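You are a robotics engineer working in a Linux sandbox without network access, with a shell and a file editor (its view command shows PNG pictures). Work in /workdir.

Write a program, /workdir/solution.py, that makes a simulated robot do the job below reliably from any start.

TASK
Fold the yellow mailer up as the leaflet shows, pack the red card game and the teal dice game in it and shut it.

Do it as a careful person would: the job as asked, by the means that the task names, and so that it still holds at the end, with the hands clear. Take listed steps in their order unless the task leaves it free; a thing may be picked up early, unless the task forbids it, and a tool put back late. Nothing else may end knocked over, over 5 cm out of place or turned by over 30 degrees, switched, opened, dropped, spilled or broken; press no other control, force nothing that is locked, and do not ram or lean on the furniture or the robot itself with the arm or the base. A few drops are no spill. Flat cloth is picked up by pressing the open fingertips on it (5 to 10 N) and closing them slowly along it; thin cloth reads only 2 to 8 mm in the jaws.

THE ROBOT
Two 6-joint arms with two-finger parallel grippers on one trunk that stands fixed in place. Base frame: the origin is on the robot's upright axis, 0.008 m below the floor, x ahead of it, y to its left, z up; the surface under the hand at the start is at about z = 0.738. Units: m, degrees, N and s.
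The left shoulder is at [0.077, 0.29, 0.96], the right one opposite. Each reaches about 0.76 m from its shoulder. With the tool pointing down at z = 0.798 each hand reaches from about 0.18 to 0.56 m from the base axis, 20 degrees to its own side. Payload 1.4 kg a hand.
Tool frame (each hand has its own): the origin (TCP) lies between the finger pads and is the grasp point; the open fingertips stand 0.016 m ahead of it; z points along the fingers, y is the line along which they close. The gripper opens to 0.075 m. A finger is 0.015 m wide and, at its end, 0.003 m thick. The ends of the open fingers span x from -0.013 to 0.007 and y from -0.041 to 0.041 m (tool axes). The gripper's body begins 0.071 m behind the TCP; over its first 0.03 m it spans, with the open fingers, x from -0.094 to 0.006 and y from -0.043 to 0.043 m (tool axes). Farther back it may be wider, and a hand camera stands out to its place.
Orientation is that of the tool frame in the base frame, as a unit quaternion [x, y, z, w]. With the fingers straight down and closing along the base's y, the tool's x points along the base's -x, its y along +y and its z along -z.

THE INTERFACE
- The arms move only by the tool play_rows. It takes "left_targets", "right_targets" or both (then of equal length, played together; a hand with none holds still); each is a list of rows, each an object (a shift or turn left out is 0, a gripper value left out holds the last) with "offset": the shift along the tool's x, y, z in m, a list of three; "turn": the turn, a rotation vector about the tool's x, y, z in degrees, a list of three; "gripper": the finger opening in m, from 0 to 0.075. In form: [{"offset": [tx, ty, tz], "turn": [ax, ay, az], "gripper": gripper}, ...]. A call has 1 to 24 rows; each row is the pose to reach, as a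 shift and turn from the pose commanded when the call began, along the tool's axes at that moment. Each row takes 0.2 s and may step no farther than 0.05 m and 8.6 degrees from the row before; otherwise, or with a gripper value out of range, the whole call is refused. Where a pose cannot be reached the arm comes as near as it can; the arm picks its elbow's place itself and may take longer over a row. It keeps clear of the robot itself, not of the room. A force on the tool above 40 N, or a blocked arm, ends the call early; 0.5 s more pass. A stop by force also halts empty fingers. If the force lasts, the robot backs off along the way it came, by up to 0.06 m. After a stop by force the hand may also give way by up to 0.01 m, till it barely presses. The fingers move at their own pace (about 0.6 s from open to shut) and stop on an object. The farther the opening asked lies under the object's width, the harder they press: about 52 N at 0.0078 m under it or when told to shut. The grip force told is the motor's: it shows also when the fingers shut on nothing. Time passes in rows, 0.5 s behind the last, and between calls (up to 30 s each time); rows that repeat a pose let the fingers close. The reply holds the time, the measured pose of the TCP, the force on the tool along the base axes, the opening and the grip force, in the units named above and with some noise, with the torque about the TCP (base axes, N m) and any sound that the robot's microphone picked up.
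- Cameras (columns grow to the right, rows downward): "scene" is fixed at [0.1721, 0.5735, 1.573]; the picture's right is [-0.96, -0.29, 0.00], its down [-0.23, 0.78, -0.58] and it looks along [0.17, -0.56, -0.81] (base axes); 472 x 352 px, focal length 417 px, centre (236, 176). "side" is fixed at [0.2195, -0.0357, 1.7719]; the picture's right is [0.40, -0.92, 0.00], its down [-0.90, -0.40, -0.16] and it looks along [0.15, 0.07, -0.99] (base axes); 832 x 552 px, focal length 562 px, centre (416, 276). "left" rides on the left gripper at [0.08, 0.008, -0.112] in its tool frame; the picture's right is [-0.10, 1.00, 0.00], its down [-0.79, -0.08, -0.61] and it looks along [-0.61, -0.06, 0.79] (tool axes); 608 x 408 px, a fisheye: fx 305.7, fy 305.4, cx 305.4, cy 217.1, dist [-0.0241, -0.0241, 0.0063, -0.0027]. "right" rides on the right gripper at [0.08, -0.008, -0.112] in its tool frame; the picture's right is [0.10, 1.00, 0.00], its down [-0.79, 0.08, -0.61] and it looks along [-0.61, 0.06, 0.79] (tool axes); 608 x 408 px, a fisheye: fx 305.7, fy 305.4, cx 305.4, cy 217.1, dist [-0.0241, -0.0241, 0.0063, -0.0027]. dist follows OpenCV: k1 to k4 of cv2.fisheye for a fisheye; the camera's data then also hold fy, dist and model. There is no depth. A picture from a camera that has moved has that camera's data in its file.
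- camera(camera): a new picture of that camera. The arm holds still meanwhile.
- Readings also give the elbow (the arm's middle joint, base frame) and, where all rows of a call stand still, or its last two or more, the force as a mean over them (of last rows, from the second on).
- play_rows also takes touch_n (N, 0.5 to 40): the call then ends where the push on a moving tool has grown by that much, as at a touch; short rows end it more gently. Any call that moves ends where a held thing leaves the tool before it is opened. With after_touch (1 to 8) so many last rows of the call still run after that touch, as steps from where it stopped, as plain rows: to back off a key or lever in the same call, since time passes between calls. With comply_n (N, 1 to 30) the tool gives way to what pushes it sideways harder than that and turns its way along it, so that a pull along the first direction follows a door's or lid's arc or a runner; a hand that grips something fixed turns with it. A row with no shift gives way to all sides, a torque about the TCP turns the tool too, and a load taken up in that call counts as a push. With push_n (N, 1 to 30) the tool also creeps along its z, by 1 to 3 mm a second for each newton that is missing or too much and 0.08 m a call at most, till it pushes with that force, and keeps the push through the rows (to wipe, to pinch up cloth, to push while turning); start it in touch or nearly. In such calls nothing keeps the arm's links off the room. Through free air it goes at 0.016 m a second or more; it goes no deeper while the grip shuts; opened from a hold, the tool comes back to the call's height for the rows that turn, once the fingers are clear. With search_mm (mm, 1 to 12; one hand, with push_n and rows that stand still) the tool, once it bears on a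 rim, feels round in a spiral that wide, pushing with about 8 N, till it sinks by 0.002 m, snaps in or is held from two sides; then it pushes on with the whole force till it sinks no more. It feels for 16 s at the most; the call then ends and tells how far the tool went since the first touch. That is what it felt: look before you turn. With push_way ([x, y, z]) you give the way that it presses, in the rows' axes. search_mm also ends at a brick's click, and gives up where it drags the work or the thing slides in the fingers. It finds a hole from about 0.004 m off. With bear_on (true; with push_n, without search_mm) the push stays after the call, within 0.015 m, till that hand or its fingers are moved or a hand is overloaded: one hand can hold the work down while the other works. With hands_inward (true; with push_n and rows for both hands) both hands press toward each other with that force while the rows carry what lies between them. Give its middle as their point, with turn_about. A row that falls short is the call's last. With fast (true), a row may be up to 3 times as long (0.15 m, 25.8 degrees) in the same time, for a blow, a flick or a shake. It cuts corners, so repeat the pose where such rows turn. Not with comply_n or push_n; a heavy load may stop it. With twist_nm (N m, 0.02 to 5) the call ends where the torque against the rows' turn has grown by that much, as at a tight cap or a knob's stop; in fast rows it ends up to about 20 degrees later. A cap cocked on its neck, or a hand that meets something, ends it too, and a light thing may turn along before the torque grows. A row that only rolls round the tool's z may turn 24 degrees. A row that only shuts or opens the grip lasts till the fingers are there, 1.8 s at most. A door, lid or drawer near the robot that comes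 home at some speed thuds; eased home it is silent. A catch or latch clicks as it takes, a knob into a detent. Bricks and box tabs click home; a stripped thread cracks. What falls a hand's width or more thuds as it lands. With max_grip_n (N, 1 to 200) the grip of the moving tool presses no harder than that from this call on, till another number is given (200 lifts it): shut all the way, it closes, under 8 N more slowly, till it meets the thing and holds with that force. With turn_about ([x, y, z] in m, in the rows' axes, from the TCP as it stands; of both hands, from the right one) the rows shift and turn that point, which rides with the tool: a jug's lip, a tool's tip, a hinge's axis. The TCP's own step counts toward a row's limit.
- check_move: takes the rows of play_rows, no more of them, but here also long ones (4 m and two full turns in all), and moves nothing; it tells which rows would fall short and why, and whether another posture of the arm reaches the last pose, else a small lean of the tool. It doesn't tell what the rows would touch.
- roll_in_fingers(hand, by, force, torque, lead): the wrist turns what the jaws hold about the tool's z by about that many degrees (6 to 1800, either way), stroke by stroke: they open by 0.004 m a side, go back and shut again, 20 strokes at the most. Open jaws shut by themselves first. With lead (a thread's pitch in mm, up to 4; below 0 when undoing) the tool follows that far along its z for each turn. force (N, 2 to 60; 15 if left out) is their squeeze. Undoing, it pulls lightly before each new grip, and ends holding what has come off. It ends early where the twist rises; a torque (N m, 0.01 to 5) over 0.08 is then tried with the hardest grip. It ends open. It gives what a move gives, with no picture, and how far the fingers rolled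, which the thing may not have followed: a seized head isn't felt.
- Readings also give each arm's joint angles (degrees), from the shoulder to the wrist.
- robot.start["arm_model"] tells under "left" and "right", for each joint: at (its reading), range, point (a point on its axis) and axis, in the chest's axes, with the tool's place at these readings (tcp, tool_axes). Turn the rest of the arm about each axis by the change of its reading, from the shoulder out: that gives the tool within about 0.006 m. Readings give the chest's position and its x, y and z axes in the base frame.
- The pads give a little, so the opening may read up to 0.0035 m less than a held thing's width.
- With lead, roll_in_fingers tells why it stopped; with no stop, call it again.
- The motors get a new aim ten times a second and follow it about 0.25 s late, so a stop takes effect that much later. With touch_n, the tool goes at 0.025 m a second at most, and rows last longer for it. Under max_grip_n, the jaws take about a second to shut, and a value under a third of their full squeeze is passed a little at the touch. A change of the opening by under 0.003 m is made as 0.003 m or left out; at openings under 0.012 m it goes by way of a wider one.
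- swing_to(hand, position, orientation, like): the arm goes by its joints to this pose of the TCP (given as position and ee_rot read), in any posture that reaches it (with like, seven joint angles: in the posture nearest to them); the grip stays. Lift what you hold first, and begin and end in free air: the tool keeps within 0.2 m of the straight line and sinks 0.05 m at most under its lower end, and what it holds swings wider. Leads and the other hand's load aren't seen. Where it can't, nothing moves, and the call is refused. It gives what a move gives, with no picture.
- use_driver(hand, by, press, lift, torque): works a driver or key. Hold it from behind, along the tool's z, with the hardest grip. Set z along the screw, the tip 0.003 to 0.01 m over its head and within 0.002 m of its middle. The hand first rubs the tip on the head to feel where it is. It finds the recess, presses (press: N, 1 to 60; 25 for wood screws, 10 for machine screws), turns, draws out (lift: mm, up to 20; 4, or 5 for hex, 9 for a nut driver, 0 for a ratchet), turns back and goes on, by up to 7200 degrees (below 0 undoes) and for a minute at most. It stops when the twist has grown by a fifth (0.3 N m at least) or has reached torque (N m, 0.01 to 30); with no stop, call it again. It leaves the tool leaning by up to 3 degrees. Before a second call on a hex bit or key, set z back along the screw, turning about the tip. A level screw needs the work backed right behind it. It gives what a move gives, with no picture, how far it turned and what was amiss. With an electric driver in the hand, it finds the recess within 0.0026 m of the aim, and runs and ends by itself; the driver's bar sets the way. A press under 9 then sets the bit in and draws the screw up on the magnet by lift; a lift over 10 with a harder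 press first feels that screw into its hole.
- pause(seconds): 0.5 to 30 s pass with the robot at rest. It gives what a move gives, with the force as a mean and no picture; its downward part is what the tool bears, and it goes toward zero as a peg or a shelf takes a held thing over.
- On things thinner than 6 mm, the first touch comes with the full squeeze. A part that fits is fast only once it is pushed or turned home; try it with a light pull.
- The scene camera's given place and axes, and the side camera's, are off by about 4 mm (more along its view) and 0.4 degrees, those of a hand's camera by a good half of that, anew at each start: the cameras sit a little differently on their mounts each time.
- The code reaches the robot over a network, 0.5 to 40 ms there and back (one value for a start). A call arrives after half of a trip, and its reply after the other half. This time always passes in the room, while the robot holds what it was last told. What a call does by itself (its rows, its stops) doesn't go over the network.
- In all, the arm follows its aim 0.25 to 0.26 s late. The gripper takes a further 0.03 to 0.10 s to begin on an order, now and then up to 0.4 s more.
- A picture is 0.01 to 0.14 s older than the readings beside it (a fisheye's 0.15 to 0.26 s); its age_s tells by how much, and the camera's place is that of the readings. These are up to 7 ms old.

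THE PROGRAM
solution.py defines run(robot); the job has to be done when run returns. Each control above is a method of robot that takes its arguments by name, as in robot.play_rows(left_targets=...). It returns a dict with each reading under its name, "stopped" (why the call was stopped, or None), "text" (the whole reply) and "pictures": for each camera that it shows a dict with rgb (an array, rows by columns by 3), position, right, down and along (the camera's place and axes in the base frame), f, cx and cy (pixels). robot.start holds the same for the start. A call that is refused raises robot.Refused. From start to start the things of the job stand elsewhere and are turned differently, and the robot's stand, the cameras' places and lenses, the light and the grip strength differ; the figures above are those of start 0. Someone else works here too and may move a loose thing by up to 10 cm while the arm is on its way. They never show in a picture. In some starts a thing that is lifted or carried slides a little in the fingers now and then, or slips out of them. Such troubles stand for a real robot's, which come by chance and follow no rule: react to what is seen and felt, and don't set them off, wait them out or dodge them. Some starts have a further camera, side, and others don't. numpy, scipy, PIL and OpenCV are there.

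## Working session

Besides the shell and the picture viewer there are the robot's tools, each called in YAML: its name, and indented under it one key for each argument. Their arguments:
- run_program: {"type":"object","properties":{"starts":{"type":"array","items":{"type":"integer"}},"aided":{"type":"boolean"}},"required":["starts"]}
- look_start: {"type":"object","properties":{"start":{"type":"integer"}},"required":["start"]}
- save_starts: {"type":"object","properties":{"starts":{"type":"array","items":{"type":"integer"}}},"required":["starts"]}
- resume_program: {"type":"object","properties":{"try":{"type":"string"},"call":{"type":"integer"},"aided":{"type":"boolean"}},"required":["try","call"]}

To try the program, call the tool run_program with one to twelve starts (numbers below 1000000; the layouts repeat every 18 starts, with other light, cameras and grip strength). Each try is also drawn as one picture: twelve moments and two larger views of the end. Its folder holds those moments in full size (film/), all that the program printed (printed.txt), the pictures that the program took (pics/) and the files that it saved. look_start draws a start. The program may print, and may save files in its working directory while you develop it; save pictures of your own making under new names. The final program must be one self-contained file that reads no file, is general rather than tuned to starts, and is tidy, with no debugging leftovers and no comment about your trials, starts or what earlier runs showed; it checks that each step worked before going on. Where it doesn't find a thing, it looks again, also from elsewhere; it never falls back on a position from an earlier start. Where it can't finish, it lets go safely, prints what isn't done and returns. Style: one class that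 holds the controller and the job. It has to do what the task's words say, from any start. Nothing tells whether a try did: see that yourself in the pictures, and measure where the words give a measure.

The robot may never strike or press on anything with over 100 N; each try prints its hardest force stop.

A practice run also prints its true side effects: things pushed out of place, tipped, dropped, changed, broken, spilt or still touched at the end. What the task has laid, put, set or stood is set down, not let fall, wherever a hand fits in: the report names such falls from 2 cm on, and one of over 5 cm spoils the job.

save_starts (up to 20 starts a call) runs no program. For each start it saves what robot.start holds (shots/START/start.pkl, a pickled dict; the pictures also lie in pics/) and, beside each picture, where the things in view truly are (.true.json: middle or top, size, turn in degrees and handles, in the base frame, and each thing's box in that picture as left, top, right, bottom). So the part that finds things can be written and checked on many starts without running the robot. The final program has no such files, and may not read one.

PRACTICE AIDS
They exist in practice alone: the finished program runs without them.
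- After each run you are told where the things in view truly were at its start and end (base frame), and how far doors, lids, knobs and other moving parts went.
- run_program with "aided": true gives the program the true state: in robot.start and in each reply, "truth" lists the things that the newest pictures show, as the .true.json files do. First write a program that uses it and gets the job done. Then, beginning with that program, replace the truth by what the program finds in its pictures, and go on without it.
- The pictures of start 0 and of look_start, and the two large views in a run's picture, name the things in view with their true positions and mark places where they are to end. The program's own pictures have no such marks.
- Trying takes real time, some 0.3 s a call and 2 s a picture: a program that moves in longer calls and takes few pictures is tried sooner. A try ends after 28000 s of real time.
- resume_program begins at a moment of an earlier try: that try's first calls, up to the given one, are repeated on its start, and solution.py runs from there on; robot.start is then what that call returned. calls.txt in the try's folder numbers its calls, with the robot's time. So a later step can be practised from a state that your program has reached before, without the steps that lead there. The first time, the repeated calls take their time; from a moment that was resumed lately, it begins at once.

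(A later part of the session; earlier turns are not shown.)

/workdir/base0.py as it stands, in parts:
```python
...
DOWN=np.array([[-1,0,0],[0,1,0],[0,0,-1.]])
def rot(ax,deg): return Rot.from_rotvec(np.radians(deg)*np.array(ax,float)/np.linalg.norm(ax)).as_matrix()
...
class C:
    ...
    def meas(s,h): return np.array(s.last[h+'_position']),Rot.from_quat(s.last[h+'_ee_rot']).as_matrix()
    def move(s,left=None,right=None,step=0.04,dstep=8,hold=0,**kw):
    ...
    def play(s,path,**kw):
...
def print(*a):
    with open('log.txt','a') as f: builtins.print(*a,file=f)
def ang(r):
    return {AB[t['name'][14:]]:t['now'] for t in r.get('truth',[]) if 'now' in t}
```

```bash
cd /workdir; D=$(ls -d runs/* | tail -1); ls $D; cat $D/log.txt
```

```text
calls.txt
film
film.png
log.txt
pics
printed.txt
solution.py
tilt 6 down t 7.6 r [ 4.000e+00 -2.347e+02 -2.000e-01] e [3.7 0.1 8.2] F [-0.6, -1.1, 8.3] M[0.316, -0.016, 0.735] yaw -90.0 tilt 0 Ro=0 Rt=-0 Ri=-0 Lo=0 Lt=-0 L
push t 10.3 r [   1.2 -218.8   -0.3] e [  0.8 -17.6   4.4] F [-1.9, -4.9, 5.0] M[0.316, -0.016, 0.735] yaw -90.0 tilt 0 Ro=0 Rt=-0 Ri=-0 Lo=0 Lt=-0 L
w 0.0 t 11.9 r [-1.000e-01 -2.135e+02  4.000e-01] e [ -0.3 -12.6  -1.3] F [-1.1, -2.6, 1.4] M[0.316, -0.016, 0.735] yaw -90.0 tilt 0 Ro=0 Rt=-0 Ri=-0 Lo=0 Lt=-0 L
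w 0.005 t 13.3 r [  -1.2 -210.6    0.9] e [ -1.3 -10.   -5.1] F [-0.2, -2.0, -2.7] M[0.316, -0.016, 0.735] yaw -90.0 tilt 0 Ro=0 Rt=-0 Ri=0 Lo=0 Lt=-0 Li
w 0.01 t 14.6 r [  -1.3 -210.6    5.4] e [ -1.3 -10.   -5.7] F [-0.1, -2.1, -2.3] M[0.316, -0.016, 0.735] yaw -90.0 tilt 0 Ro=2 Rt=0 Ri=0 Lo=0 Lt=-0 Li=
w 0.02 t 16.6 r [  -1.7 -209.9   13.8] e [-1.8 -9.4 -7.1] F [-0.3, -2.3, -2.2] M[0.316, -0.016, 0.735] yaw -90.0 tilt 0 Ro=4 Rt=2 Ri=1 Lo=0 Lt=-0 Li=
back t 18.3 r [   0.7 -239.3   16.8] e [ 0.8  0.8 -3.3] F [2.4, 2.6, -2.2] M[0.316, -0.016, 0.735] yaw -90.0 tilt 0 Ro=0 Rt=1 Ri=1 Lo=0 Lt=-0 Li=
tilt 15 down t 21.4 r [   2.6 -234.4   -0.4] e [2.2 0.8 7.3] F [-1.1, -0.4, 8.5] M[0.316, -0.016, 0.735] yaw -90.0 tilt 0 Ro=0 Rt=1 Ri=1 Lo=0 Lt=-0 Li=
push t 24.2 r [ 1.900e+00 -2.183e+02 -2.000e-01] e [  1.9 -16.7   4.6] F [-3.4, -6.7, 6.3] M[0.316, -0.016, 0.735] yaw -90.0 tilt 0 Ro=0 Rt=1 Ri=1 Lo=0 Lt=-0 Li=
w 0.0 t 25.8 r [   0.6 -211.1    0.8] e [ 0.4 -9.9 -0.9] F [-1.1, -3.1, -0.7] M[0.316, -0.016, 0.735] yaw -90.0 tilt 0 Ro=0 Rt=1 Ri=1 Lo=0 Lt=-0 Li=
w 0.005 t 27.1 r [ 2.000e-01 -2.114e+02  1.300e+00] e [  0.  -10.2  -5.4] F [-0.3, -2.0, -1.3] M[0.316, -0.016, 0.735] yaw -90.0 tilt 0 Ro=0 Rt=1 Ri=1 Lo=0 Lt=-0 Li=
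w 0.01 t 28.4 r [-2.000e-01 -2.113e+02  4.300e+00] e [ -0.4 -10.1  -7.4] F [-0.5, -2.4, -3.4] M[0.316, -0.016, 0.735] yaw -90.0 tilt 0 Ro=2 Rt=1 Ri=1 Lo=0 Lt=-0 Li=
w 0.02 t 30.4 r [-2.000e-01 -2.105e+02  1.340e+01] e [-0.4 -9.4 -8.1] F [0.3, -1.8, -3.4] M[0.316, -0.016, 0.735] yaw -90.0 tilt 0 Ro=5 Rt=2 Ri=2 Lo=0 Lt=-0 Li=
back t 32.2 r [   1.5 -239.    17.4] e [ 1.5  1.3 -3. ] F [2.9, 1.1, -2.2] M[0.316, -0.016, 0.735] yaw -90.0 tilt 0 Ro=-0 Rt=1 Ri=1 Lo=0 Lt=-0 Li
tilt 27 down t 35.3 r [   3.7 -235.7   -1.3] e [ 3.5 -0.4  6.5] F [-1.2, -0.8, 7.0] M[0.316, -0.016, 0.735] yaw -90.0 tilt 0 Ro=-0 Rt=1 Ri=1 Lo=0 Lt=-0 Li
push t 38.0 r [   5.6 -224.6   -0.8] e [  5.9 -21.8   3.7] F [3.5, -8.3, 9.3] M[0.316, -0.016, 0.735] yaw -90.0 tilt 0 Ro=-0 Rt=1 Ri=1 Lo=0 Lt=-0 Li
w 0.0 t 39.6 r [ 1.900e+00 -2.131e+02 -1.000e-01] e [  1.7 -11.3  -1.6] F [2.3, -2.8, 2.5] M[0.316, -0.016, 0.735] yaw -90.0 tilt 0 Ro=0 Rt=1 Ri=1 Lo=0 Lt=-0 Li=
w 0.005 t 40.9 r [   1.8 -213.     0.4] e [  1.6 -11.2  -6.1] F [3.0, -3.5, -2.1] M[0.316, -0.016, 0.735] yaw -90.0 tilt 0 Ro=0 Rt=1 Ri=1 Lo=0 Lt=-0 Li=
w 0.01 t 42.3 r [   1.4 -213.1    3.1] e [  1.3 -11.3  -8.4] F [1.9, -2.9, -2.2] M[0.316, -0.016, 0.735] yaw -90.0 tilt 0 Ro=1 Rt=1 Ri=1 Lo=0 Lt=-0 Li=
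w 0.02 t 44.2 r [   1.  -212.5   12.9] e [  0.8 -10.9  -8.5] F [0.1, -2.7, -2.6] M[0.316, -0.016, 0.735] yaw -90.0 tilt 0 Ro=4 Rt=2 Ri=2 Lo=0 Lt=-0 Li=
back t 46.0 r [  -2.2 -241.1   17.3] e [-2.  -0.7 -3. ] F [-0.6, 2.1, -0.8] M[0.316, -0.016, 0.735] yaw -90.0 tilt 0 Ro=-0 Rt=1 Ri=1 Lo=0 Lt=-0 Li
tilt 60 down t 49.7 r [  -2.8 -234.    -4.8] e [-2.4  1.2  3.2] F [-2.0, 2.6, 2.1] M[0.316, -0.016, 0.735] yaw -90.0 tilt 0 Ro=-0 Rt=1 Ri=1 Lo=0 Lt=-0 Li
push t 52.4 r [   5.3 -214.5   -4.4] e [  5.5 -13.7   2.5] F [1.2, -12.6, 4.3] M[0.316, -0.016, 0.735] yaw -90.0 tilt 0 Ro=-0 Rt=1 Ri=1 Lo=0 Lt=-0 Li
w 0.0 t 54.0 r [   5.7 -214.8   -3.7] e [  5.3 -13.4  -3.9] F [2.9, -9.6, 1.2] M[0.316, -0.016, 0.735] yaw -90.0 tilt 0 Ro=-0 Rt=1 Ri=1 Lo=0 Lt=-0 Li
w 0.005 t 55.4 r [   4.8 -214.8   -3.3] e [  4.3 -13.   -8.6] F [2.9, -8.3, -1.9] M[0.316, -0.016, 0.735] yaw -90.0 tilt 0 Ro=-0 Rt=0 Ri=1 Lo=0 Lt=-0 Li
w 0.01 t 56.7 r [ 6.300e+00 -2.145e+02  2.000e-01] e [  5.3 -12.6 -10.1] F [2.4, -7.3, -3.4] M[0.316, -0.016, 0.735] yaw -90.0 tilt 0 Ro=0 Rt=0 Ri=1 Lo=0 Lt=-0 Li=
w 0.02 t 58.6 r [   3.5 -204.9   13.2] e [ 2.8 -4.1 -6.9] F [2.0, -4.0, -2.8] M[0.316, -0.016, 0.735] yaw -90.0 tilt 0 Ro=1 Rt=1 Ri=1 Lo=0 Lt=-0 Li=
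back t 60.4 r [   0.7 -237.3   23.3] e [0.3 2.6 3.3] F [-2.3, 3.4, 2.3] M[0.316, -0.016, 0.735] yaw -90.0 tilt 0 Ro=1 Rt=1 Ri=1 Lo=0 Lt=-0 Li=
```

```bash
cd /workdir && sed -i '1a np.set_printoptions(suppress=True,precision=4,linewidth=200)' base0.py && cat base0.py > solution.py; cat >> solution.py <<'E'
def run(robot):
    c=C(robot); O=np.array([0.316,-0.016,0.733])
    def log(tag,h='right'):
        A=ang(c.last)
        p,R=c.meas(h); print(tag,'t',c.last['time'],h[0],np.round((p+R@[0,-0.0375,0.016]-O)*1000,1),'e',np.round((p-c.cmd[h][0])*1000,1),'F',c.last[h+'_ft_force'],{k:v for k,v in A.items() if abs(v)>0.5})
    RL=rot(X,-25)@DOWN
    def L(u,v,w): return (O+[u,v,w]-RL@[0,0,0.016],RL,0.0)
    def Rr(u,v,w,t,g=0.075): 
        R=rot(X,t)@DOWN
        return (O+[u,v,w]-R@[0,-g/2,0.016],R,g)
    U=0.087
    c.move(left=L(0.1,0.05,0.04),right=Rr(U,-0.17,0.05,20),hold=2)
    c.move(left=L(0.1,0.05,-0.02),step=0.01,hold=2)
    c.move(right=Rr(U,-0.165,-0.004,20),step=0.01,hold=2); log('down')
    c.move(right=Rr(U,-0.134,-0.002,20),step=0.004,hold=2); log('push')
    robot.camera(camera='right')
    def arc(a,r): return Rr(U,-0.09-r*np.cos(np.radians(a)),r*np.sin(np.radians(a))+0.006,20)
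    for a0 in (0,20,40):
        c.play({'right':[arc(a,0.044) for a in np.linspace(a0,a0+20,8)]}); log(f'arc {a0+20}')
    robot.camera(camera='right')
    c.move(right=Rr(U,-0.17,0.04,20),step=0.01,hold=2); log('rel')
    c.last=robot.pause(seconds=10); log('pause')
    c.move(right=Rr(U,-0.17,0.012,40,0),step=0.01,hold=2); log('rel')
    for v,w in ((-0.10,0.02),(-0.09,0.03),(-0.078,0.03),(-0.06,0.03),(-0.055,0.015),(-0.055,0.0)):
        c.move(right=Rr(U,v,max(w,0.02),40,0),step=0.005); c.move(right=Rr(U,v,w,40,0),step=0.005,hold=2); log(f'fold {v} {w}')
        c.last=robot.pause(seconds=2)
        c.move(right=Rr(U,min(v,-0.07),0.03,40,0),step=0.01);c.move(right=Rr(U,-0.15,0.02,40,0),step=0.01,hold=2); log('   rel')
        c.last=robot.pause(seconds=10); log('   pause')
    robot.camera(camera='right')
    for k in range(3):
        c.last=robot.pause(seconds=30); log('   pause')
E
cat > last.sh <<'E'
#!/bin/sh
ls -d /workdir/runs/* | tail -1
E
chmod +x last.sh
```

```text
(no output)
```

run_program:
  starts: [16]
  aided: true

```text
start 16: the program ran to its end; ended at 253 s after 52 calls; force stops 0; side effects: mailer back is still touched; picture: runs/007_start16/film.png
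truly, at the start (base frame, m): yellow mailer middle [0.316, -0.016, 0.735], turned -90.0 degrees; red card game middle [0.379, 0.344, 0.744], turned 86.0 degrees; yellow mailer inside top [0.32, -0.016, 0.736], turned -90.0 degrees; teal dice game middle [0.451, -0.341, 0.745], turned -76.0 degrees; yellow mailer right outer wall middle [0.317, -0.139, 0.735], turned to 0.0 degrees (shut 90.0, open 0.0); yellow mailer right wall top middle [0.317, -0.172, 0.735], turned to 0.0 degrees (shut 90.0, open 0.0); yellow mailer right inner wall middle [0.317, -0.204, 0.735], turned to 0.0 degrees (shut 90.0, open 0.0); yellow mailer right front ear middle [0.225, -0.135, 0.735], turned to -0.0 degrees (shut 90.0, open 0.0); yellow mailer left front ear middle [0.223, 0.102, 0.735], turned to -0.0 degrees (shut 90.0, open 0.0); yellow mailer right back ear middle [0.409, -0.134, 0.735], turned to 0.0 degrees (shut 90.0, open 0.0); yellow mailer left outer wall middle [0.315, 0.107, 0.735], turned to 0.0 degrees (shut 90.0, open 0.0); yellow mailer left wall top middle [0.315, 0.14, 0.735], turned to 0.0 degrees (shut 90.0, open 0.0); yellow mailer left inner wall middle [0.315, 0.172, 0.735], turned to 0.0 degrees (shut 90.0, open 0.0); yellow mailer front wall middle [0.223, -0.017, 0.735], turned to 0.0 degrees (shut 90.0, open 0.0); yellow mailer back wall middle [0.41, -0.015, 0.735], turned to -0.0 degrees (shut 90.0, open 0.0); yellow mailer left back ear middle [0.408, 0.103, 0.735], turned to 0.0 degrees (shut 90.0, open 0.0)
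truly, at the end (base frame, m): yellow mailer middle [0.317, -0.017, 0.735], turned -90.0 degrees; red card game middle [0.379, 0.344, 0.744], turned 86.0 degrees; yellow mailer inside top [0.321, -0.017, 0.737], turned -90.0 degrees; teal dice game middle [0.451, -0.341, 0.745], turned -76.0 degrees; yellow mailer right back ear middle [0.409, -0.135, 0.736], turned to 1.3 degrees (shut 90.0, open 0.0); yellow mailer left back ear middle [0.408, 0.102, 0.735], turned to 0.0 degrees (shut 90.0, open 0.0); yellow mailer back wall middle [0.41, -0.017, 0.735], turned to -0.0 degrees (shut 90.0, open 0.0); yellow mailer right wall top middle [0.317, -0.173, 0.735], turned to 0.0 degrees (shut 90.0, open 0.0); yellow mailer left lid wing middle [0.503, 0.088, 0.735], turned to 0.0 degrees (shut 90.0, open 0.0); yellow mailer right inner wall middle [0.318, -0.205, 0.735], turned to 0.0 degrees (shut 90.0, open 0.0); yellow mailer right outer wall middle [0.317, -0.14, 0.735], turned to -0.0 degrees (shut 90.0, open 0.0); yellow mailer lid middle [0.502, -0.016, 0.735], turned to 0.0 degrees (shut 90.0, open 0.0); yellow mailer right lid wing middle [0.504, -0.12, 0.735], turned to 0.0 degrees (shut 90.0, open 0.0); yellow mailer left outer wall middle [0.316, 0.106, 0.735], turned to 0.0 degrees (shut 90.0, open 0.0); yellow mailer left wall top middle [0.316, 0.139, 0.735], turned to -0.0 degrees (shut 90.0, open 0.0); yellow mailer left inner wall middle [0.315, 0.171, 0.735], turned to -0.0 degrees (shut 90.0, open 0.0)
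truly, parts that move: yellow mailer right outer wall turns from 90 (shut) to 0 (open) degrees: 0 at the start, 0 to 0 on the way, -0 at the end; yellow mailer right wall top turns from 90 (shut) to 0 (open) degrees: 0 at the start, 0 to 0 on the way, 0 at the end; yellow mailer right inner wall turns from 90 (shut) to 0 (open) degrees: 0 at the start, 0 to 0 on the way, 0 at the end; yellow mailer right front ear turns from 90 (shut) to 0 (open) degrees: -0 at the start, -0 to -0 on the way, -0 at the end; yellow mailer left front ear turns from 90 (shut) to 0 (open) degrees: -0 at the start, -0 to -0 on the way, -0 at the end; yellow mailer right back ear turns from 90 (shut) to 0 (open) degrees: 0 at the start, 0 to 1.4 on the way, 1.3 at the end; yellow mailer left outer wall turns from 90 (shut) to 0 (open) degrees: 0 at the start, 0 to 0 on the way, 0 at the end; yellow mailer left wall top turns from 90 (shut) to 0 (open) degrees: 0 at the start, 0 to 0 on the way, -0 at the end
```

```bash
cd /workdir; cat $(./last.sh)/log.txt
```

```text
down t 7.1 r [  90.9 -165.9    2.3] e [ 3.4 -0.8  6.1] F [-0.8, -0.5, 2.9] {}
push t 9.6 r [  86.9 -142.1    0.9] e [-0.2 -7.7  2.4] F [-4.9, -3.4, 0.3] {}
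arc 20 t 11.8 r [  84.1 -137.4   11.7] e [-2.7 -5.5 -9.9] F [1.0, 0.1, -2.4] {'RBe': 1.4}
arc 40 t 13.9 r [  83.3 -130.    26.1] e [-3.4 -5.9 -8.7] F [0.7, -0.6, -2.5] {'RBe': 1.4}
arc 60 t 16.1 r [  84.9 -117.5   36.1] e [-1.9 -5.2 -8.4] F [-3.2, -2.7, -1.9] {'RBe': 1.4}
rel t 18.3 r [  86.9 -168.4   35.7] e [ 0.1  1.8 -4.6] F [4.5, 1.4, -1.6] {'RBe': 1.4}
pause t 28.8 r [  86.9 -168.4   35.7] e [ 0.1  1.8 -4.6] F [4.2, 1.3, -1.0] {'RBe': 1.3}
rel t 30.9 r [  84.5 -197.6   -9.6] e [-2.3  1.6  2.2] F [-3.8, 2.1, 1.7] {'RBe': 1.3}
fold -0.1 0.02 t 35.6 r [  85.  -130.9   -8.3] e [-1.6 -2.  -4.3] F [4.3, -0.4, -2.6] {'RBe': 1.3}
   rel t 41.2 r [  87.8 -177.7   -3. ] e [0.6 1.4 0.9] F [-4.5, 0.8, 1.5] {'RBe': 1.3}
   pause t 51.8 r [  87.8 -177.7   -3. ] e [0.6 1.4 0.9] F [-4.1, 1.1, 1.2] {'RBe': 1.3}
fold -0.09 0.03 t 56.1 r [  83.  -120.4    1.2] e [-3.3 -1.6 -4.8] F [2.8, -1.1, -3.0] {'RBe': 1.3}
   rel t 61.7 r [  87.7 -177.7   -2.5] e [0.4 1.3 1.4] F [-3.8, 2.2, 1.0] {'RBe': 1.3}
   pause t 72.2 r [  87.7 -177.7   -2.5] e [0.4 1.3 1.4] F [-4.0, 0.7, 2.3] {'RBe': 1.3}
fold -0.078 0.03 t 76.9 r [  81.5 -108.6    1.5] e [-4.8 -2.  -4.4] F [1.6, -0.4, -3.1] {'RBe': 1.3}
   rel t 82.7 r [  86.4 -177.1   -2.7] e [-0.7  1.9  1.2] F [-3.8, 1.7, 1.3] {'RBe': 1.3}
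   pause t 93.2 r [  86.4 -177.1   -2.7] e [-0.7  1.9  1.2] F [-3.5, 0.4, 1.3] {'RBe': 1.3}
fold -0.06 0.03 t 98.7 r [ 82.1 -89.7   3.4] e [-4.2 -1.1 -2.5] F [-1.0, -1.1, -1.0] {'RBe': 1.3}
   rel t 105.0 r [  85.8 -177.6   -2.6] e [-1.3  1.5  1.3] F [-3.2, 1.4, 0.9] {'RBe': 1.3}
   pause t 115.5 r [  85.8 -177.6   -2.6] e [-1.3  1.5  1.3] F [-2.9, 0.7, 1.8] {'RBe': 1.3}
fold -0.055 0.015 t 121.2 r [ 86.  -84.2  -4.9] e [-1.1 -0.8  4.3] F [-3.6, -1.3, 1.8] {'RBe': 1.3}
   rel t 127.6 r [  86.6 -178.3   -3.7] e [-0.5  0.7  0.2] F [-4.5, 1.2, 0.8] {'RBe': 1.3}
   pause t 138.1 r [  86.6 -178.3   -3.7] e [-0.5  0.7  0.2] F [-2.8, 1.6, 1.3] {'RBe': 1.3}
fold -0.055 0.0 t 144.4 r [ 86.3 -84.1 -19.3] e [-0.8 -0.7  4.9] F [-2.9, -2.2, 2.6] {'RBe': 1.3}
   rel t 151.0 r [  86.7 -177.4   -3.7] e [-0.5  1.6  0.2] F [-3.6, 1.9, 1.2] {'RBe': 1.3}
   pause t 161.6 r [  86.7 -177.4   -3.7] e [-0.5  1.6  0.2] F [-4.7, 1.7, 2.3] {'RBe': 1.3}
   pause t 192.2 r [  86.7 -177.4   -3.7] e [-0.5  1.6  0.2] F [-4.0, 1.7, 1.4] {'RBe': 1.3}
   pause t 222.7 r [  86.7 -177.4   -3.7] e [-0.5  1.6  0.2] F [-4.0, 0.4, 1.0] {'RBe': 1.3}
   pause t 253.2 r [  86.7 -177.4   -3.7] e [-0.5  1.6  0.2] F [-3.8, 2.0, 1.4] {'RBe': 1.3}
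```

```bash
cd /workdir && cat base0.py > solution.py; cat >> solution.py <<'E'
def run(robot):
    c=C(robot); O=np.array([0.316,-0.016,0.733])
    def log(tag,h='right'):
        A=ang(c.last)
        p,R=c.meas(h); print(tag,'t',c.last['time'],round(time.time()-T0),h[0],np.round((p+R@[0,-c.last[h+'_width']/2,0.016]-O)*1000,1),'e',np.round((p-c.cmd[h][0])*1000,1),'F',c.last[h+'_ft_force'],{k:v for k,v in A.items() if abs(v)>0.5})
    RL=rot(X,-25)@DOWN; T0=time.time()
    def L(u,v,w): return (O+[u,v,w]-RL@[0,0,0.016],RL,0.0)
    def Rr(u,v,w,t,g=0.075): 
        R=rot(X,t)@DOWN
        return (O+[u,v,w]-R@[0,-g/2,0.016],R,g)
    U=0.087
    c.move(left=L(0.1,0.05,0.04),right=Rr(U,-0.17,0.05,12),hold=2)
    c.move(left=L(0.1,0.05,-0.02),step=0.01,hold=2)
    c.move(right=Rr(U,-0.165,-0.007,12),step=0.01,hold=2); log('down')
    c.move(right=Rr(U,-0.128,-0.004,12),step=0.004,hold=2); log('push')
    robot.camera(camera='right')
    def arc(a,r): return Rr(U,-0.09-r*np.cos(np.radians(a)),r*np.sin(np.radians(a))+0.004,12+a/4)
    for a0 in (0,20,40):
        c.play({'right':[arc(a,0.038) for a in np.linspace(a0,a0+20,8)]}); log(f'arc {a0+20}')
    robot.camera(camera='right')
    c.move(right=Rr(U,-0.17,0.04,20),step=0.01,hold=2); log('rel')
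    if ang(c.last)['RBe']<5: return
    c.last=robot.pause(seconds=5); log('pause')
    c.move(right=Rr(U,-0.17,0.005,40,0),step=0.01,hold=2); log('rel')
    for v,w in ((-0.10,0.015),(-0.09,0.03),(-0.075,0.03),(-0.06,0.03),(-0.055,0.015),(-0.055,0.0)):
        c.move(right=Rr(U,v,max(w,0.015),40,0),step=0.008); c.move(right=Rr(U,v,w,40,0),step=0.005,hold=2); log(f'fold {v} {w}')
        c.move(right=Rr(U,min(v,-0.07),0.03,40,0),step=0.01);c.move(right=Rr(U,-0.15,0.02,40,0),step=0.02,hold=2); log('   rel')
        c.last=robot.pause(seconds=3); log('   pause')
    robot.camera(camera='right')
    for k in range(2):
        c.last=robot.pause(seconds=15); log('   pause')
E
```

```text
(no output)
```

run_program:
  starts: [16]
  aided: true

```text
start 16: the program ran to its end; ended at 119 s after 45 calls; force stops 0; side effects: mailer back is still touched; picture: runs/008_start16/film.png
truly, at the start (base frame, m): yellow mailer middle [0.316, -0.016, 0.735], turned -90.0 degrees; red card game middle [0.379, 0.344, 0.744], turned 86.0 degrees; yellow mailer inside top [0.32, -0.016, 0.736], turned -90.0 degrees; teal dice game middle [0.451, -0.341, 0.745], turned -76.0 degrees; yellow mailer right outer wall middle [0.317, -0.139, 0.735], turned to 0.0 degrees (shut 90.0, open 0.0); yellow mailer right wall top middle [0.317, -0.172, 0.735], turned to 0.0 degrees (shut 90.0, open 0.0); yellow mailer right inner wall middle [0.317, -0.204, 0.735], turned to 0.0 degrees (shut 90.0, open 0.0); yellow mailer right front ear middle [0.225, -0.135, 0.735], turned to -0.0 degrees (shut 90.0, open 0.0); yellow mailer left front ear middle [0.223, 0.102, 0.735], turned to -0.0 degrees (shut 90.0, open 0.0); yellow mailer right back ear middle [0.409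, -0.134, 0.735], turned to 0.0 degrees (shut 90.0, open 0.0); yellow mailer left outer wall middle [0.315, 0.107, 0.735], turned to 0.0 degrees (shut 90.0, open 0.0); yellow mailer left wall top middle [0.315, 0.14, 0.735], turned to 0.0 degrees (shut 90.0, open 0.0); yellow mailer left inner wall middle [0.315, 0.172, 0.735], turned to 0.0 degrees (shut 90.0, open 0.0); yellow mailer front wall middle [0.223, -0.017, 0.735], turned to 0.0 degrees (shut 90.0, open 0.0); yellow mailer back wall middle [0.41, -0.015, 0.735], turned to -0.0 degrees (shut 90.0, open 0.0); yellow mailer left back ear middle [0.408, 0.103, 0.735], turned to 0.0 degrees (shut 90.0, open 0.0)
truly, at the end (base frame, m): yellow mailer middle [0.316, -0.017, 0.735], turned -90.0 degrees; red card game middle [0.379, 0.344, 0.744], turned 86.0 degrees; yellow mailer inside top [0.32, -0.017, 0.737], turned -90.0 degrees; teal dice game middle [0.451, -0.341, 0.745], turned -76.0 degrees; yellow mailer right back ear middle [0.409, -0.135, 0.738], turned to 6.6 degrees (shut 90.0, open 0.0); yellow mailer left back ear middle [0.408, 0.102, 0.735], turned to 0.0 degrees (shut 90.0, open 0.0); yellow mailer back wall middle [0.41, -0.017, 0.735], turned to -0.0 degrees (shut 90.0, open 0.0); yellow mailer right wall top middle [0.317, -0.173, 0.735], turned to 0.0 degrees (shut 90.0, open 0.0); yellow mailer left lid wing middle [0.503, 0.088, 0.735], turned to 0.0 degrees (shut 90.0, open 0.0); yellow mailer right inner wall middle [0.317, -0.205, 0.735], turned to 0.0 degrees (shut 90.0, open 0.0); yellow mailer right outer wall middle [0.317, -0.14, 0.735], turned to -0.0 degrees (shut 90.0, open 0.0); yellow mailer lid middle [0.502, -0.016, 0.735], turned to 0.0 degrees (shut 90.0, open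 0.0); yellow mailer right lid wing middle [0.504, -0.12, 0.735], turned to 0.0 degrees (shut 90.0, open 0.0); yellow mailer left outer wall middle [0.316, 0.106, 0.735], turned to 0.0 degrees (shut 90.0, open 0.0); yellow mailer left wall top middle [0.316, 0.139, 0.735], turned to -0.0 degrees (shut 90.0, open 0.0); yellow mailer left inner wall middle [0.315, 0.171, 0.735], turned to 0.0 degrees (shut 90.0, open 0.0)
truly, parts that move: yellow mailer right outer wall turns from 90 (shut) to 0 (open) degrees: 0 at the start, 0 to 0 on the way, -0 at the end; yellow mailer right wall top turns from 90 (shut) to 0 (open) degrees: 0 at the start, 0 to 0 on the way, 0 at the end; yellow mailer right inner wall turns from 90 (shut) to 0 (open) degrees: 0 at the start, 0 to 0 on the way, 0 at the end; yellow mailer right front ear turns from 90 (shut) to 0 (open) degrees: -0 at the start, -0 to -0 on the way, -0 at the end; yellow mailer left front ear turns from 90 (shut) to 0 (open) degrees: -0 at the start, -0 to -0 on the way, -0 at the end; yellow mailer right back ear turns from 90 (shut) to 0 (open) degrees: 0 at the start, 0 to 25.6 on the way, 6.6 at the end; yellow mailer left outer wall turns from 90 (shut) to 0 (open) degrees: 0 at the start, 0 to 0 on the way, 0 at the end; yellow mailer left wall top turns from 90 (shut) to 0 (open) degrees: 0 at the start, 0 to 0 on the way, -0 at the end
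```

```bash
cd /workdir; cat $(./last.sh)/log.txt
```

```text
down t 7.1 6 r [  90.4 -165.8    0.3] e [ 3.1 -0.7  7.3] F [0.3, -0.5, 4.8] {}
push t 10.0 10 r [  87.7 -140.4    0.7] e [  0.7 -11.6   3.6] F [-4.3, -4.9, 2.5] {}
arc 20 t 12.2 14 r [  88.1 -140.4    9.3] e [  1.1 -13.   -9.9] F [5.2, 0.2, -1.7] {'RBe': 7.4}
arc 40 t 14.3 17 r [  88.  -137.6   21.8] e [  1.3 -16.3  -9. ] F [7.7, -0.6, -1.9] {'RBe': 19.5}
arc 60 t 16.5 21 r [  87.8 -135.    26.9] e [  1.4 -22.9 -12.7] F [3.4, -3.8, -1.1] {'RBe': 25.6}
rel t 18.7 24 r [  87.4 -166.    36.1] e [ 0.7  3.8 -3.7] F [4.6, 1.3, -1.8] {'RBe': 7.0}
pause t 24.2 30 r [  87.4 -166.    36.1] e [ 0.7  3.8 -3.7] F [4.3, 1.2, -1.2] {'RBe': 7.0}
rel t 26.5 33 r [  84.  -168.6    7.3] e [-3.   1.6  2.4] F [-3.7, 2.1, 1.7] {'RBe': 7.0}
fold -0.1 0.015 t 30.0 37 r [  82.9 -102.3    9.3] e [-3.8 -2.2 -5.7] F [2.6, -0.4, -2.9] {'RBe': 6.6}
   rel t 32.5 40 r [  87.3 -149.1   21.8] e [0.2 1.  1.9] F [-3.8, 1.0, 2.7] {'RBe': 6.6}
   pause t 36.0 44 r [  87.3 -149.1   21.8] e [0.2 1.  1.9] F [-3.6, 0.8, 2.2] {'RBe': 6.6}
fold -0.09 0.03 t 39.3 47 r [ 84.3 -91.5  25.9] e [-2.5 -1.5 -4.1] F [3.4, -0.9, -3.3] {'RBe': 6.6}
   rel t 41.8 51 r [  87.7 -148.9   21.9] e [0.6 1.2 2. ] F [-4.7, 1.2, 1.6] {'RBe': 6.6}
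   pause t 45.3 55 r [  87.7 -148.9   21.9] e [0.6 1.2 2. ] F [-4.7, 0.8, 1.4] {'RBe': 6.6}
fold -0.075 0.03 t 49.0 60 r [ 81.  -76.   25.6] e [-5.7 -1.  -4.4] F [1.9, 0.0, -2.3] {'RBe': 6.6}
   rel t 51.5 63 r [  87.1 -147.7   21.6] e [0.1 2.5 1.7] F [-3.4, 1.1, 1.5] {'RBe': 6.6}
   pause t 55.0 66 r [  87.1 -147.7   21.6] e [0.1 2.5 1.7] F [-4.3, 2.6, 1.3] {'RBe': 6.6}
fold -0.06 0.03 t 59.1 72 r [ 82.  -62.3  27. ] e [-4.7 -2.3 -3. ] F [-0.3, -1.3, -0.6] {'RBe': 6.6}
   rel t 62.0 75 r [  86.4 -149.9   21.7] e [-0.6  0.3  1.8] F [-3.9, 0.8, 0.6] {'RBe': 6.6}
   pause t 65.5 79 r [  86.4 -149.9   21.7] e [-0.6  0.3  1.8] F [-3.8, 0.8, 0.7] {'RBe': 6.6}
fold -0.055 0.015 t 69.6 84 r [ 85.3 -56.4  19.2] e [-1.6 -1.5  4.1] F [-4.3, -2.2, 2.4] {'RBe': 6.6}
   rel t 72.7 88 r [  87.  -148.6   19.8] e [ 0.   1.6 -0.1] F [-3.3, 1.0, 0.2] {'RBe': 6.6}
   pause t 76.3 92 r [  87.  -148.6   19.8] e [ 0.   1.6 -0.1] F [-2.5, 0.8, 0.3] {'RBe': 6.6}
fold -0.055 0.0 t 81.0 98 r [ 85.2 -55.9   4.5] e [-1.7 -0.9  4.4] F [-2.9, -1.5, 2.4] {'RBe': 6.6}
   rel t 84.2 102 r [  85.9 -148.8   20.1] e [-1.1  1.4  0.2] F [-4.4, 1.4, 1.6] {'RBe': 6.6}
   pause t 87.8 106 r [  85.9 -148.8   20.1] e [-1.1  1.4  0.2] F [-3.4, 1.1, 1.1] {'RBe': 6.6}
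   pause t 103.3 124 r [  85.9 -148.8   20.1] e [-1.1  1.4  0.2] F [-3.2, -0.4, 0.8] {'RBe': 6.6}
   pause t 118.9 141 r [  85.9 -148.8   20.1] e [-1.1  1.4  0.2] F [-4.7, 1.3, 1.0] {'RBe': 6.6}
```

```bash
cd /workdir && head -14 runs/008_start16/calls.txt | tr '\n' ';'; cat base0.py > solution.py; cat >> solution.py <<'E'
def run(robot):
    c=C(robot); O=np.array([0.316,-0.016,0.733])
    def log(tag,h='right'):
        A=ang(c.last)
        p,R=c.meas(h); print(tag,'t',c.last['time'],round(time.time()-T0),h[0],np.round((p+R@[0,-c.last[h+'_width']/2,0.016]-O)*1000,1),'e',np.round((p-c.cmd[h][0])*1000,1),'F',c.last[h+'_ft_force'],{k:v for k,v in A.items() if abs(v)>0.5})
    T0=time.time()
    def Rr(u,v,w,t,g=0.075): 
        R=rot(X,t)@DOWN
        return (O+[u,v,w]-R@[0,-g/2,0.016],R,g)
    U=0.087
    c.cmd['right']=Rr(U,-0.17,0.04,20)[:2]
    c.move(right=Rr(U,-0.17,-0.005,45),step=0.01,hold=2); log('down')
    c.move(right=Rr(U,-0.125,-0.001,45),step=0.005,hold=2); log('in')
    robot.camera(camera='right')
    for v,w in ((-0.115,0.03),(-0.10,0.035),(-0.085,0.035),(-0.07,0.035),(-0.055,0.03),(-0.055,0.015),(-0.055,0.0)):
        g=0.075 if v<-0.09 else 0
        c.move(right=Rr(U,v,max(w,0.03),45,g),step=0.008); c.move(right=Rr(U,v,w,45,g),step=0.005,hold=2); log(f'fold {v} {w}')
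        if ang(c.last)['RBe']<12: return
        c.move(right=Rr(U,min(v,-0.07),0.03,45,g),step=0.01);c.move(right=Rr(U,-0.15,0.008,45,g),step=0.02,hold=2); log('   rel')
        c.last=robot.pause(seconds=2); log('   pause')
    robot.camera(camera='right')
    for k in range(2):
        c.last=robot.pause(seconds=10); log('   pause')
E
```

```text
1 2.6 s play_rows;2 4.9 s play_rows;3 7.1 s play_rows;4 10.0 s play_rows;5 10.0 s camera;6 12.2 s play_rows;7 14.3 s play_rows;8 16.5 s play_rows;9 16.5 s camera;10 18.7 s play_rows;11 24.2 s pause;12 26.5 s play_rows;13 28.9 s play_rows;14 30.0 s play_rows;
```

resume_program:
  try: "008_start16"
  call: 11
  aided: true

```text
start 16: the program ran to its end; ended at 114 s after 41 calls; force stops 0; side effects: mailer back is still touched; mailer right back ear is still touched; picture: runs/009_start16/film.png
truly, at the start (base frame, m): yellow mailer middle [0.316, -0.016, 0.735], turned -90.0 degrees; red card game middle [0.379, 0.344, 0.744], turned 86.0 degrees; yellow mailer inside top [0.32, -0.016, 0.736], turned -90.0 degrees; teal dice game middle [0.451, -0.341, 0.745], turned -76.0 degrees; yellow mailer right outer wall middle [0.317, -0.139, 0.735], turned to 0.0 degrees (shut 90.0, open 0.0); yellow mailer right wall top middle [0.317, -0.172, 0.735], turned to 0.0 degrees (shut 90.0, open 0.0); yellow mailer right inner wall middle [0.317, -0.204, 0.735], turned to 0.0 degrees (shut 90.0, open 0.0); yellow mailer right front ear middle [0.225, -0.135, 0.735], turned to -0.0 degrees (shut 90.0, open 0.0); yellow mailer left front ear middle [0.223, 0.102, 0.735], turned to -0.0 degrees (shut 90.0, open 0.0); yellow mailer right back ear middle [0.409, -0.134, 0.735], turned to 0.0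 degrees (shut 90.0, open 0.0); yellow mailer left outer wall middle [0.315, 0.107, 0.735], turned to 0.0 degrees (shut 90.0, open 0.0); yellow mailer left wall top middle [0.315, 0.14, 0.735], turned to 0.0 degrees (shut 90.0, open 0.0); yellow mailer left inner wall middle [0.315, 0.172, 0.735], turned to 0.0 degrees (shut 90.0, open 0.0); yellow mailer front wall middle [0.223, -0.017, 0.735], turned to 0.0 degrees (shut 90.0, open 0.0); yellow mailer back wall middle [0.41, -0.015, 0.735], turned to -0.0 degrees (shut 90.0, open 0.0); yellow mailer left back ear middle [0.408, 0.103, 0.735], turned to 0.0 degrees (shut 90.0, open 0.0)
truly, at the end (base frame, m): yellow mailer middle [0.322, -0.011, 0.735], turned -93.0 degrees; red card game middle [0.379, 0.344, 0.744], turned 86.0 degrees; yellow mailer inside top [0.326, -0.011, 0.737], turned -93.0 degrees; teal dice game middle [0.451, -0.341, 0.745], turned -76.0 degrees; yellow mailer right back ear middle [0.408, -0.128, 0.752], turned to 36.8 degrees (shut 90.0, open 0.0); yellow mailer back wall middle [0.415, -0.016, 0.735], turned to -0.0 degrees (shut 90.0, open 0.0); yellow mailer left back ear middle [0.42, 0.103, 0.735], turned to 0.1 degrees (shut 90.0, open 0.0); yellow mailer lid middle [0.507, -0.02, 0.735], turned to 0.0 degrees (shut 90.0, open 0.0); yellow mailer right wall top middle [0.314, -0.167, 0.735], turned to -0.0 degrees (shut 90.0, open 0.0); yellow mailer right outer wall middle [0.315, -0.134, 0.735], turned to 0.0 degrees (shut 90.0, open 0.0); yellow mailer left lid wing middle [0.514, 0.083, 0.735], turned to 0.1 degrees (shut 90.0, open 0.0); yellow mailer right inner wall middle [0.312, -0.199, 0.735], turned to -0.0 degrees (shut 90.0, open 0.0); yellow mailer right lid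 wing middle [0.503, -0.124, 0.735], turned to 0.3 degrees (shut 90.0, open 0.0); yellow mailer left outer wall middle [0.328, 0.112, 0.735], turned to 0.0 degrees (shut 90.0, open 0.0); yellow mailer left wall top middle [0.33, 0.145, 0.735], turned to -0.0 degrees (shut 90.0, open 0.0); yellow mailer tuck flap middle [0.595, -0.025, 0.735], turned to -0.0 degrees (shut 90.0, open 0.0)
truly, parts that move: yellow mailer right outer wall turns from 90 (shut) to 0 (open) degrees: 0 at the start, 0 to 0 on the way, 0 at the end; yellow mailer right wall top turns from 90 (shut) to 0 (open) degrees: 0 at the start, 0 to 0 on the way, -0 at the end; yellow mailer right inner wall turns from 90 (shut) to 0 (open) degrees: 0 at the start, 0 to 0 on the way, -0 at the end; yellow mailer right front ear turns from 90 (shut) to 0 (open) degrees: -0 at the start, -0 to -0 on the way, -0 at the end; yellow mailer left front ear turns from 90 (shut) to 0 (open) degrees: -0 at the start, -0 to -0 on the way, -0 at the end; yellow mailer right back ear turns from 90 (shut) to 0 (open) degrees: 0 at the start, 0 to 51.6 on the way, 36.8 at the end; yellow mailer left outer wall turns from 90 (shut) to 0 (open) degrees: 0 at the start, 0 to 0 on the way, 0 at the end; yellow mailer left wall top turns from 90 (shut) to 0 (open) degrees: 0 at the start, 0 to 0 on the way, -0 at the end
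```

```bash
cd /workdir; cat $(./last.sh)/log.txt
```

```text
down t 25.9 2 r [  90.  -169.5   -0. ] e [2.5 0.9 4.9] F [-0.1, 0.9, 1.2] {'RBe': 7.0}
in t 28.9 6 r [  92.  -131.7   -0.1] e [ 5.  -6.2  0.8] F [2.6, -3.0, 1.5] {'RBe': 12.6}
fold -0.115 0.03 t 31.6 10 r [  88.  -119.4   21. ] e [ 0.9 -3.9 -9.1] F [3.1, -1.1, -3.2] {'RBe': 36.2}
   rel t 33.9 13 r [  88.2 -149.8    9.5] e [0.8 0.6 1.4] F [-2.4, 0.9, 1.6] {'RBe': 16.4}
   pause t 36.4 16 r [  88.2 -149.8    9.5] e [0.8 0.6 1.4] F [-3.5, 1.8, 1.6] {'RBe': 16.4}
fold -0.1 0.035 t 39.7 20 r [  83.4 -108.    26.8] e [-2.8 -7.3 -8.4] F [2.8, -1.6, -3.1] {'RBe': 50.0}
   rel t 42.0 23 r [  89.4 -149.4   10. ] e [1.8 1.  1.9] F [-2.8, 0.8, 2.5] {'RBe': 24.5}
   pause t 44.5 26 r [  89.4 -149.4   10. ] e [1.8 1.  1.9] F [-2.5, 1.3, 2.0] {'RBe': 24.5}
fold -0.085 0.035 t 47.2 30 r [  89.4 -113.6   34.6] e [  2.3 -27.3   0.8] F [1.6, -13.6, 5.1] {'RBe': 46.1, 'lid': 1.1}
   rel t 49.7 35 r [  89.5 -134.3   25.8] e [ 2.4 15.5 17.6] F [-4.0, 3.6, 3.2] {'RBe': 37.5}
   pause t 52.2 38 r [  89.5 -134.3   25.8] e [ 2.4 15.5 17.6] F [-4.5, 4.2, 3.8] {'RBe': 37.5}
fold -0.07 0.035 t 56.1 45 r [  93.1 -107.9   36.3] e [  5.7 -36.2   2.8] F [-1.8, -16.8, 8.9] {'RBe': 48.7, 'lid': 0.7}
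   rel t 58.8 50 r [  90.3 -134.3   25.9] e [ 3.2 15.5 17.8] F [-2.2, 4.8, 3.4] {'RBe': 37.8}
   pause t 61.3 54 r [  90.3 -134.3   25.9] e [ 3.2 15.5 17.8] F [-3.5, 4.5, 4.3] {'RBe': 37.8}
fold -0.055 0.03 t 65.6 62 r [ 94.6 -99.8  36.5] e [  7.1 -43.    8.1] F [-2.8, -21.6, 13.5] {'RBe': 49.8, 'lid': 0.6}
   rel t 68.5 67 r [  89.  -134.9   25.3] e [ 1.9 14.9 17.1] F [-4.2, 4.1, 4.5] {'RBe': 37.4}
   pause t 71.0 70 r [  89.  -134.9   25.3] e [ 1.9 14.9 17.1] F [-2.8, 4.3, 4.7] {'RBe': 37.4}
fold -0.055 0.015 t 75.9 80 r [ 95.  -88.7  33.8] e [  7.6 -32.5  20. ] F [-6.0, -16.9, 16.0] {'RBe': 46.9}
   rel t 79.0 87 r [  86.2 -131.8   24.9] e [-0.7 17.9 16.7] F [-4.5, 5.1, 3.3] {'RBe': 37.1}
   pause t 81.5 90 r [  86.2 -131.8   24.9] e [-0.7 17.9 16.7] F [-3.5, 4.7, 4.2] {'RBe': 37.1}
fold -0.055 0.0 t 87.0 102 r [ 95.1 -80.   29.9] e [  7.9 -24.6  30.4] F [-5.1, -17.3, 17.4] {'RBe': 42.3}
   rel t 90.3 110 r [  85.  -130.2   24.6] e [-1.8 19.5 16.4] F [-3.3, 5.2, 3.2] {'RBe': 36.8}
   pause t 92.9 113 r [  85.  -130.2   24.6] e [-1.8 19.5 16.4] F [-2.9, 5.5, 3.2] {'RBe': 36.8}
   pause t 103.4 128 r [  85.  -130.2   24.6] e [-1.8 19.5 16.4] F [-3.2, 5.2, 3.3] {'RBe': 36.8}
   pause t 114.0 143 r [  85.1 -130.3   24.6] e [-1.7 19.4 16.4] F [-3.1, 5.5, 4.1] {'RBe': 36.8}
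```

```bash
cd /workdir && python3 - <<'E'
s=open('solution.py').read()
s=s.replace("""    for v,w in ((-0.115,0.03),(-0.10,0.035),(-0.085,0.035),(-0.07,0.035),(-0.055,0.03),(-0.055,0.015),(-0.055,0.0)):
        g=0.075 if v<-0.09 else 0
""","""    c.move(right=Rr(U,-0.11,0.035,45),step=0.008);c.move(right=Rr(U,-0.16,0.008,45),step=0.02);c.move(right=Rr(U,-0.16,0.005,45,0),step=0.01,hold=2)
    for v,w in ((-0.10,0.035),(-0.085,0.035),(-0.07,0.035),(-0.055,0.03),(-0.055,0.015),(-0.055,0.0)):
        g=0
        c.move(right=Rr(U,-0.115,0.012,45,0),step=0.02)
""").replace("range(2)","range(1)")
open('solution.py','w').write(s)
E
```

```text
(no output)
```

resume_program:
  try: "008_start16"
  call: 11
  aided: true

```text
start 16: the program ran to its end; ended at 102 s after 44 calls; force stops 0; side effects: mailer back is still touched; picture: runs/010_start16/film.png
truly, at the start (base frame, m): yellow mailer middle [0.316, -0.016, 0.735], turned -90.0 degrees; red card game middle [0.379, 0.344, 0.744], turned 86.0 degrees; yellow mailer inside top [0.32, -0.016, 0.736], turned -90.0 degrees; teal dice game middle [0.451, -0.341, 0.745], turned -76.0 degrees; yellow mailer right outer wall middle [0.317, -0.139, 0.735], turned to 0.0 degrees (shut 90.0, open 0.0); yellow mailer right wall top middle [0.317, -0.172, 0.735], turned to 0.0 degrees (shut 90.0, open 0.0); yellow mailer right inner wall middle [0.317, -0.204, 0.735], turned to 0.0 degrees (shut 90.0, open 0.0); yellow mailer right front ear middle [0.225, -0.135, 0.735], turned to -0.0 degrees (shut 90.0, open 0.0); yellow mailer left front ear middle [0.223, 0.102, 0.735], turned to -0.0 degrees (shut 90.0, open 0.0); yellow mailer right back ear middle [0.409, -0.134, 0.735], turned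 to 0.0 degrees (shut 90.0, open 0.0); yellow mailer left outer wall middle [0.315, 0.107, 0.735], turned to 0.0 degrees (shut 90.0, open 0.0); yellow mailer left wall top middle [0.315, 0.14, 0.735], turned to 0.0 degrees (shut 90.0, open 0.0); yellow mailer left inner wall middle [0.315, 0.172, 0.735], turned to 0.0 degrees (shut 90.0, open 0.0); yellow mailer front wall middle [0.223, -0.017, 0.735], turned to 0.0 degrees (shut 90.0, open 0.0); yellow mailer back wall middle [0.41, -0.015, 0.735], turned to -0.0 degrees (shut 90.0, open 0.0); yellow mailer left back ear middle [0.408, 0.103, 0.735], turned to 0.0 degrees (shut 90.0, open 0.0)
truly, at the end (base frame, m): yellow mailer middle [0.317, -0.017, 0.735], turned -90.0 degrees; red card game middle [0.379, 0.344, 0.744], turned 86.0 degrees; yellow mailer inside top [0.321, -0.017, 0.737], turned -90.0 degrees; teal dice game middle [0.451, -0.341, 0.745], turned -76.0 degrees; yellow mailer left back ear middle [0.408, 0.102, 0.735], turned to 0.0 degrees (shut 90.0, open 0.0); yellow mailer back wall middle [0.41, -0.017, 0.735], turned to -0.0 degrees (shut 90.0, open 0.0); yellow mailer right back ear middle [0.409, -0.107, 0.764], turned to 90.3 degrees (shut 90.0, open 0.0); yellow mailer right wall top middle [0.317, -0.173, 0.735], turned to -0.0 degrees (shut 90.0, open 0.0); yellow mailer left lid wing middle [0.503, 0.088, 0.735], turned to 0.0 degrees (shut 90.0, open 0.0); yellow mailer right inner wall middle [0.318, -0.205, 0.735], turned to -0.0 degrees (shut 90.0, open 0.0); yellow mailer right outer wall middle [0.317, -0.14, 0.735], turned to -0.0 degrees (shut 90.0, open 0.0); yellow mailer lid middle [0.502, -0.016, 0.735], turned to 0.0 degrees (shut 90.0, open 0.0); yellow mailer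 right lid wing middle [0.504, -0.12, 0.735], turned to 0.0 degrees (shut 90.0, open 0.0); yellow mailer left outer wall middle [0.316, 0.106, 0.735], turned to 0.0 degrees (shut 90.0, open 0.0); yellow mailer left wall top middle [0.316, 0.139, 0.735], turned to -0.0 degrees (shut 90.0, open 0.0); yellow mailer left inner wall middle [0.316, 0.171, 0.735], turned to -0.0 degrees (shut 90.0, open 0.0)
truly, parts that move: yellow mailer right outer wall turns from 90 (shut) to 0 (open) degrees: 0 at the start, 0 to 0 on the way, -0 at the end; yellow mailer right wall top turns from 90 (shut) to 0 (open) degrees: 0 at the start, 0 to 0 on the way, -0 at the end; yellow mailer right inner wall turns from 90 (shut) to 0 (open) degrees: 0 at the start, 0 to 0 on the way, -0 at the end; yellow mailer right front ear turns from 90 (shut) to 0 (open) degrees: -0 at the start, -0 to -0 on the way, -0 at the end; yellow mailer left front ear turns from 90 (shut) to 0 (open) degrees: -0 at the start, -0 to -0 on the way, -0 at the end; yellow mailer right back ear turns from 90 (shut) to 0 (open) degrees: 0 at the start, 0 to 168.5 on the way, 90.3 at the end; yellow mailer left outer wall turns from 90 (shut) to 0 (open) degrees: 0 at the start, 0 to 0 on the way, 0 at the end; yellow mailer left wall top turns from 90 (shut) to 0 (open) degrees: 0 at the start, 0 to 0 on the way, -0 at the end
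```

```bash
cd /workdir; cat $(./last.sh)/log.txt
```

```text
down t 25.9 2 r [  90.  -169.5   -0. ] e [2.5 0.9 4.9] F [-0.1, 0.9, 1.2] {'RBe': 7.0}
in t 28.9 6 r [  92.  -131.7   -0.1] e [ 5.  -6.2  0.8] F [2.6, -3.0, 1.5] {'RBe': 12.6}
fold -0.1 0.035 t 37.0 19 r [  87.2 -104.8   26.7] e [ 0.3 -4.7 -8.2] F [4.0, -1.4, -3.2] {'RBe': 58.2}
   rel t 39.3 22 r [  86.5 -149.8    9. ] e [-0.5  0.4  1.2] F [-4.3, 1.1, 1.8] {'RBe': 29.0}
   pause t 41.8 25 r [  86.5 -149.8    9. ] e [-0.5  0.4  1.2] F [-3.2, 1.7, 2.0] {'RBe': 29.0}
fold -0.085 0.035 t 45.4 30 r [ 85.6 -92.7  25.4] e [-1.3 -7.5 -9.4] F [5.1, -1.5, -3.5] {'RBe': 76.6}
   rel t 47.9 33 r [  86.1 -149.7   10.7] e [-0.9  0.4  2.9] F [-3.7, 2.0, 1.9] {'RBe': 39.7}
   pause t 50.5 36 r [  86.1 -149.7   10.7] e [-0.9  0.4  2.9] F [-3.6, 1.3, 2.4] {'RBe': 39.7}
fold -0.07 0.035 t 54.5 42 r [ 85.5 -75.8  29. ] e [-1.4 -5.6 -5.8] F [2.4, -2.4, -1.8] {'RBe': 107.9}
   rel t 57.2 46 r [  87.4 -148.8    9.2] e [0.4 1.3 1.3] F [-4.3, 1.7, 3.0] {'RBe': 57.8}
   pause t 59.7 49 r [  87.4 -148.7    9.2] e [0.4 1.4 1.3] F [-3.5, 1.3, 1.8] {'RBe': 57.8}
fold -0.055 0.03 t 63.9 55 r [ 83.2 -61.1  22.3] e [-3.6 -5.9 -7.5] F [-0.4, -2.1, -1.5] {'RBe': 137.1}
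   rel t 66.8 59 r [  87.  -148.9    9.6] e [0.  1.2 1.8] F [-3.9, 2.3, 2.4] {'RBe': 73.2}
   pause t 69.3 62 r [  87.  -148.8    9.6] e [0.  1.3 1.8] F [-3.4, 1.6, 1.6] {'RBe': 73.2}
fold -0.055 0.015 t 74.2 68 r [ 88.  -58.7  19.5] e [ 1.  -3.6  4.6] F [-3.9, -2.5, 2.3] {'RBe': 143.1}
   rel t 77.3 72 r [  86.6 -148.1    9.9] e [-0.4  2.   2. ] F [-3.2, 0.9, 1.9] {'RBe': 79.8}
   pause t 79.8 75 r [  86.6 -148.1    9.9] e [-0.4  2.   2. ] F [-4.3, 1.7, 1.7] {'RBe': 79.8}
fold -0.055 0.0 t 85.2 83 r [ 88.6 -55.2   7.6] e [ 1.5 -0.3  7.5] F [-3.2, -1.2, 3.6] {'RBe': 168.5}
   rel t 88.5 87 r [  87.8 -149.     9.8] e [0.8 1.1 1.9] F [-3.8, 1.5, 1.5] {'RBe': 90.3}
   pause t 91.0 90 r [  87.8 -149.     9.8] e [0.8 1.1 1.9] F [-4.2, 2.1, 0.3] {'RBe': 90.3}
   pause t 101.6 104 r [  87.8 -149.     9.8] e [0.8 1.1 1.9] F [-4.6, 1.0, 2.2] {'RBe': 90.3}
```

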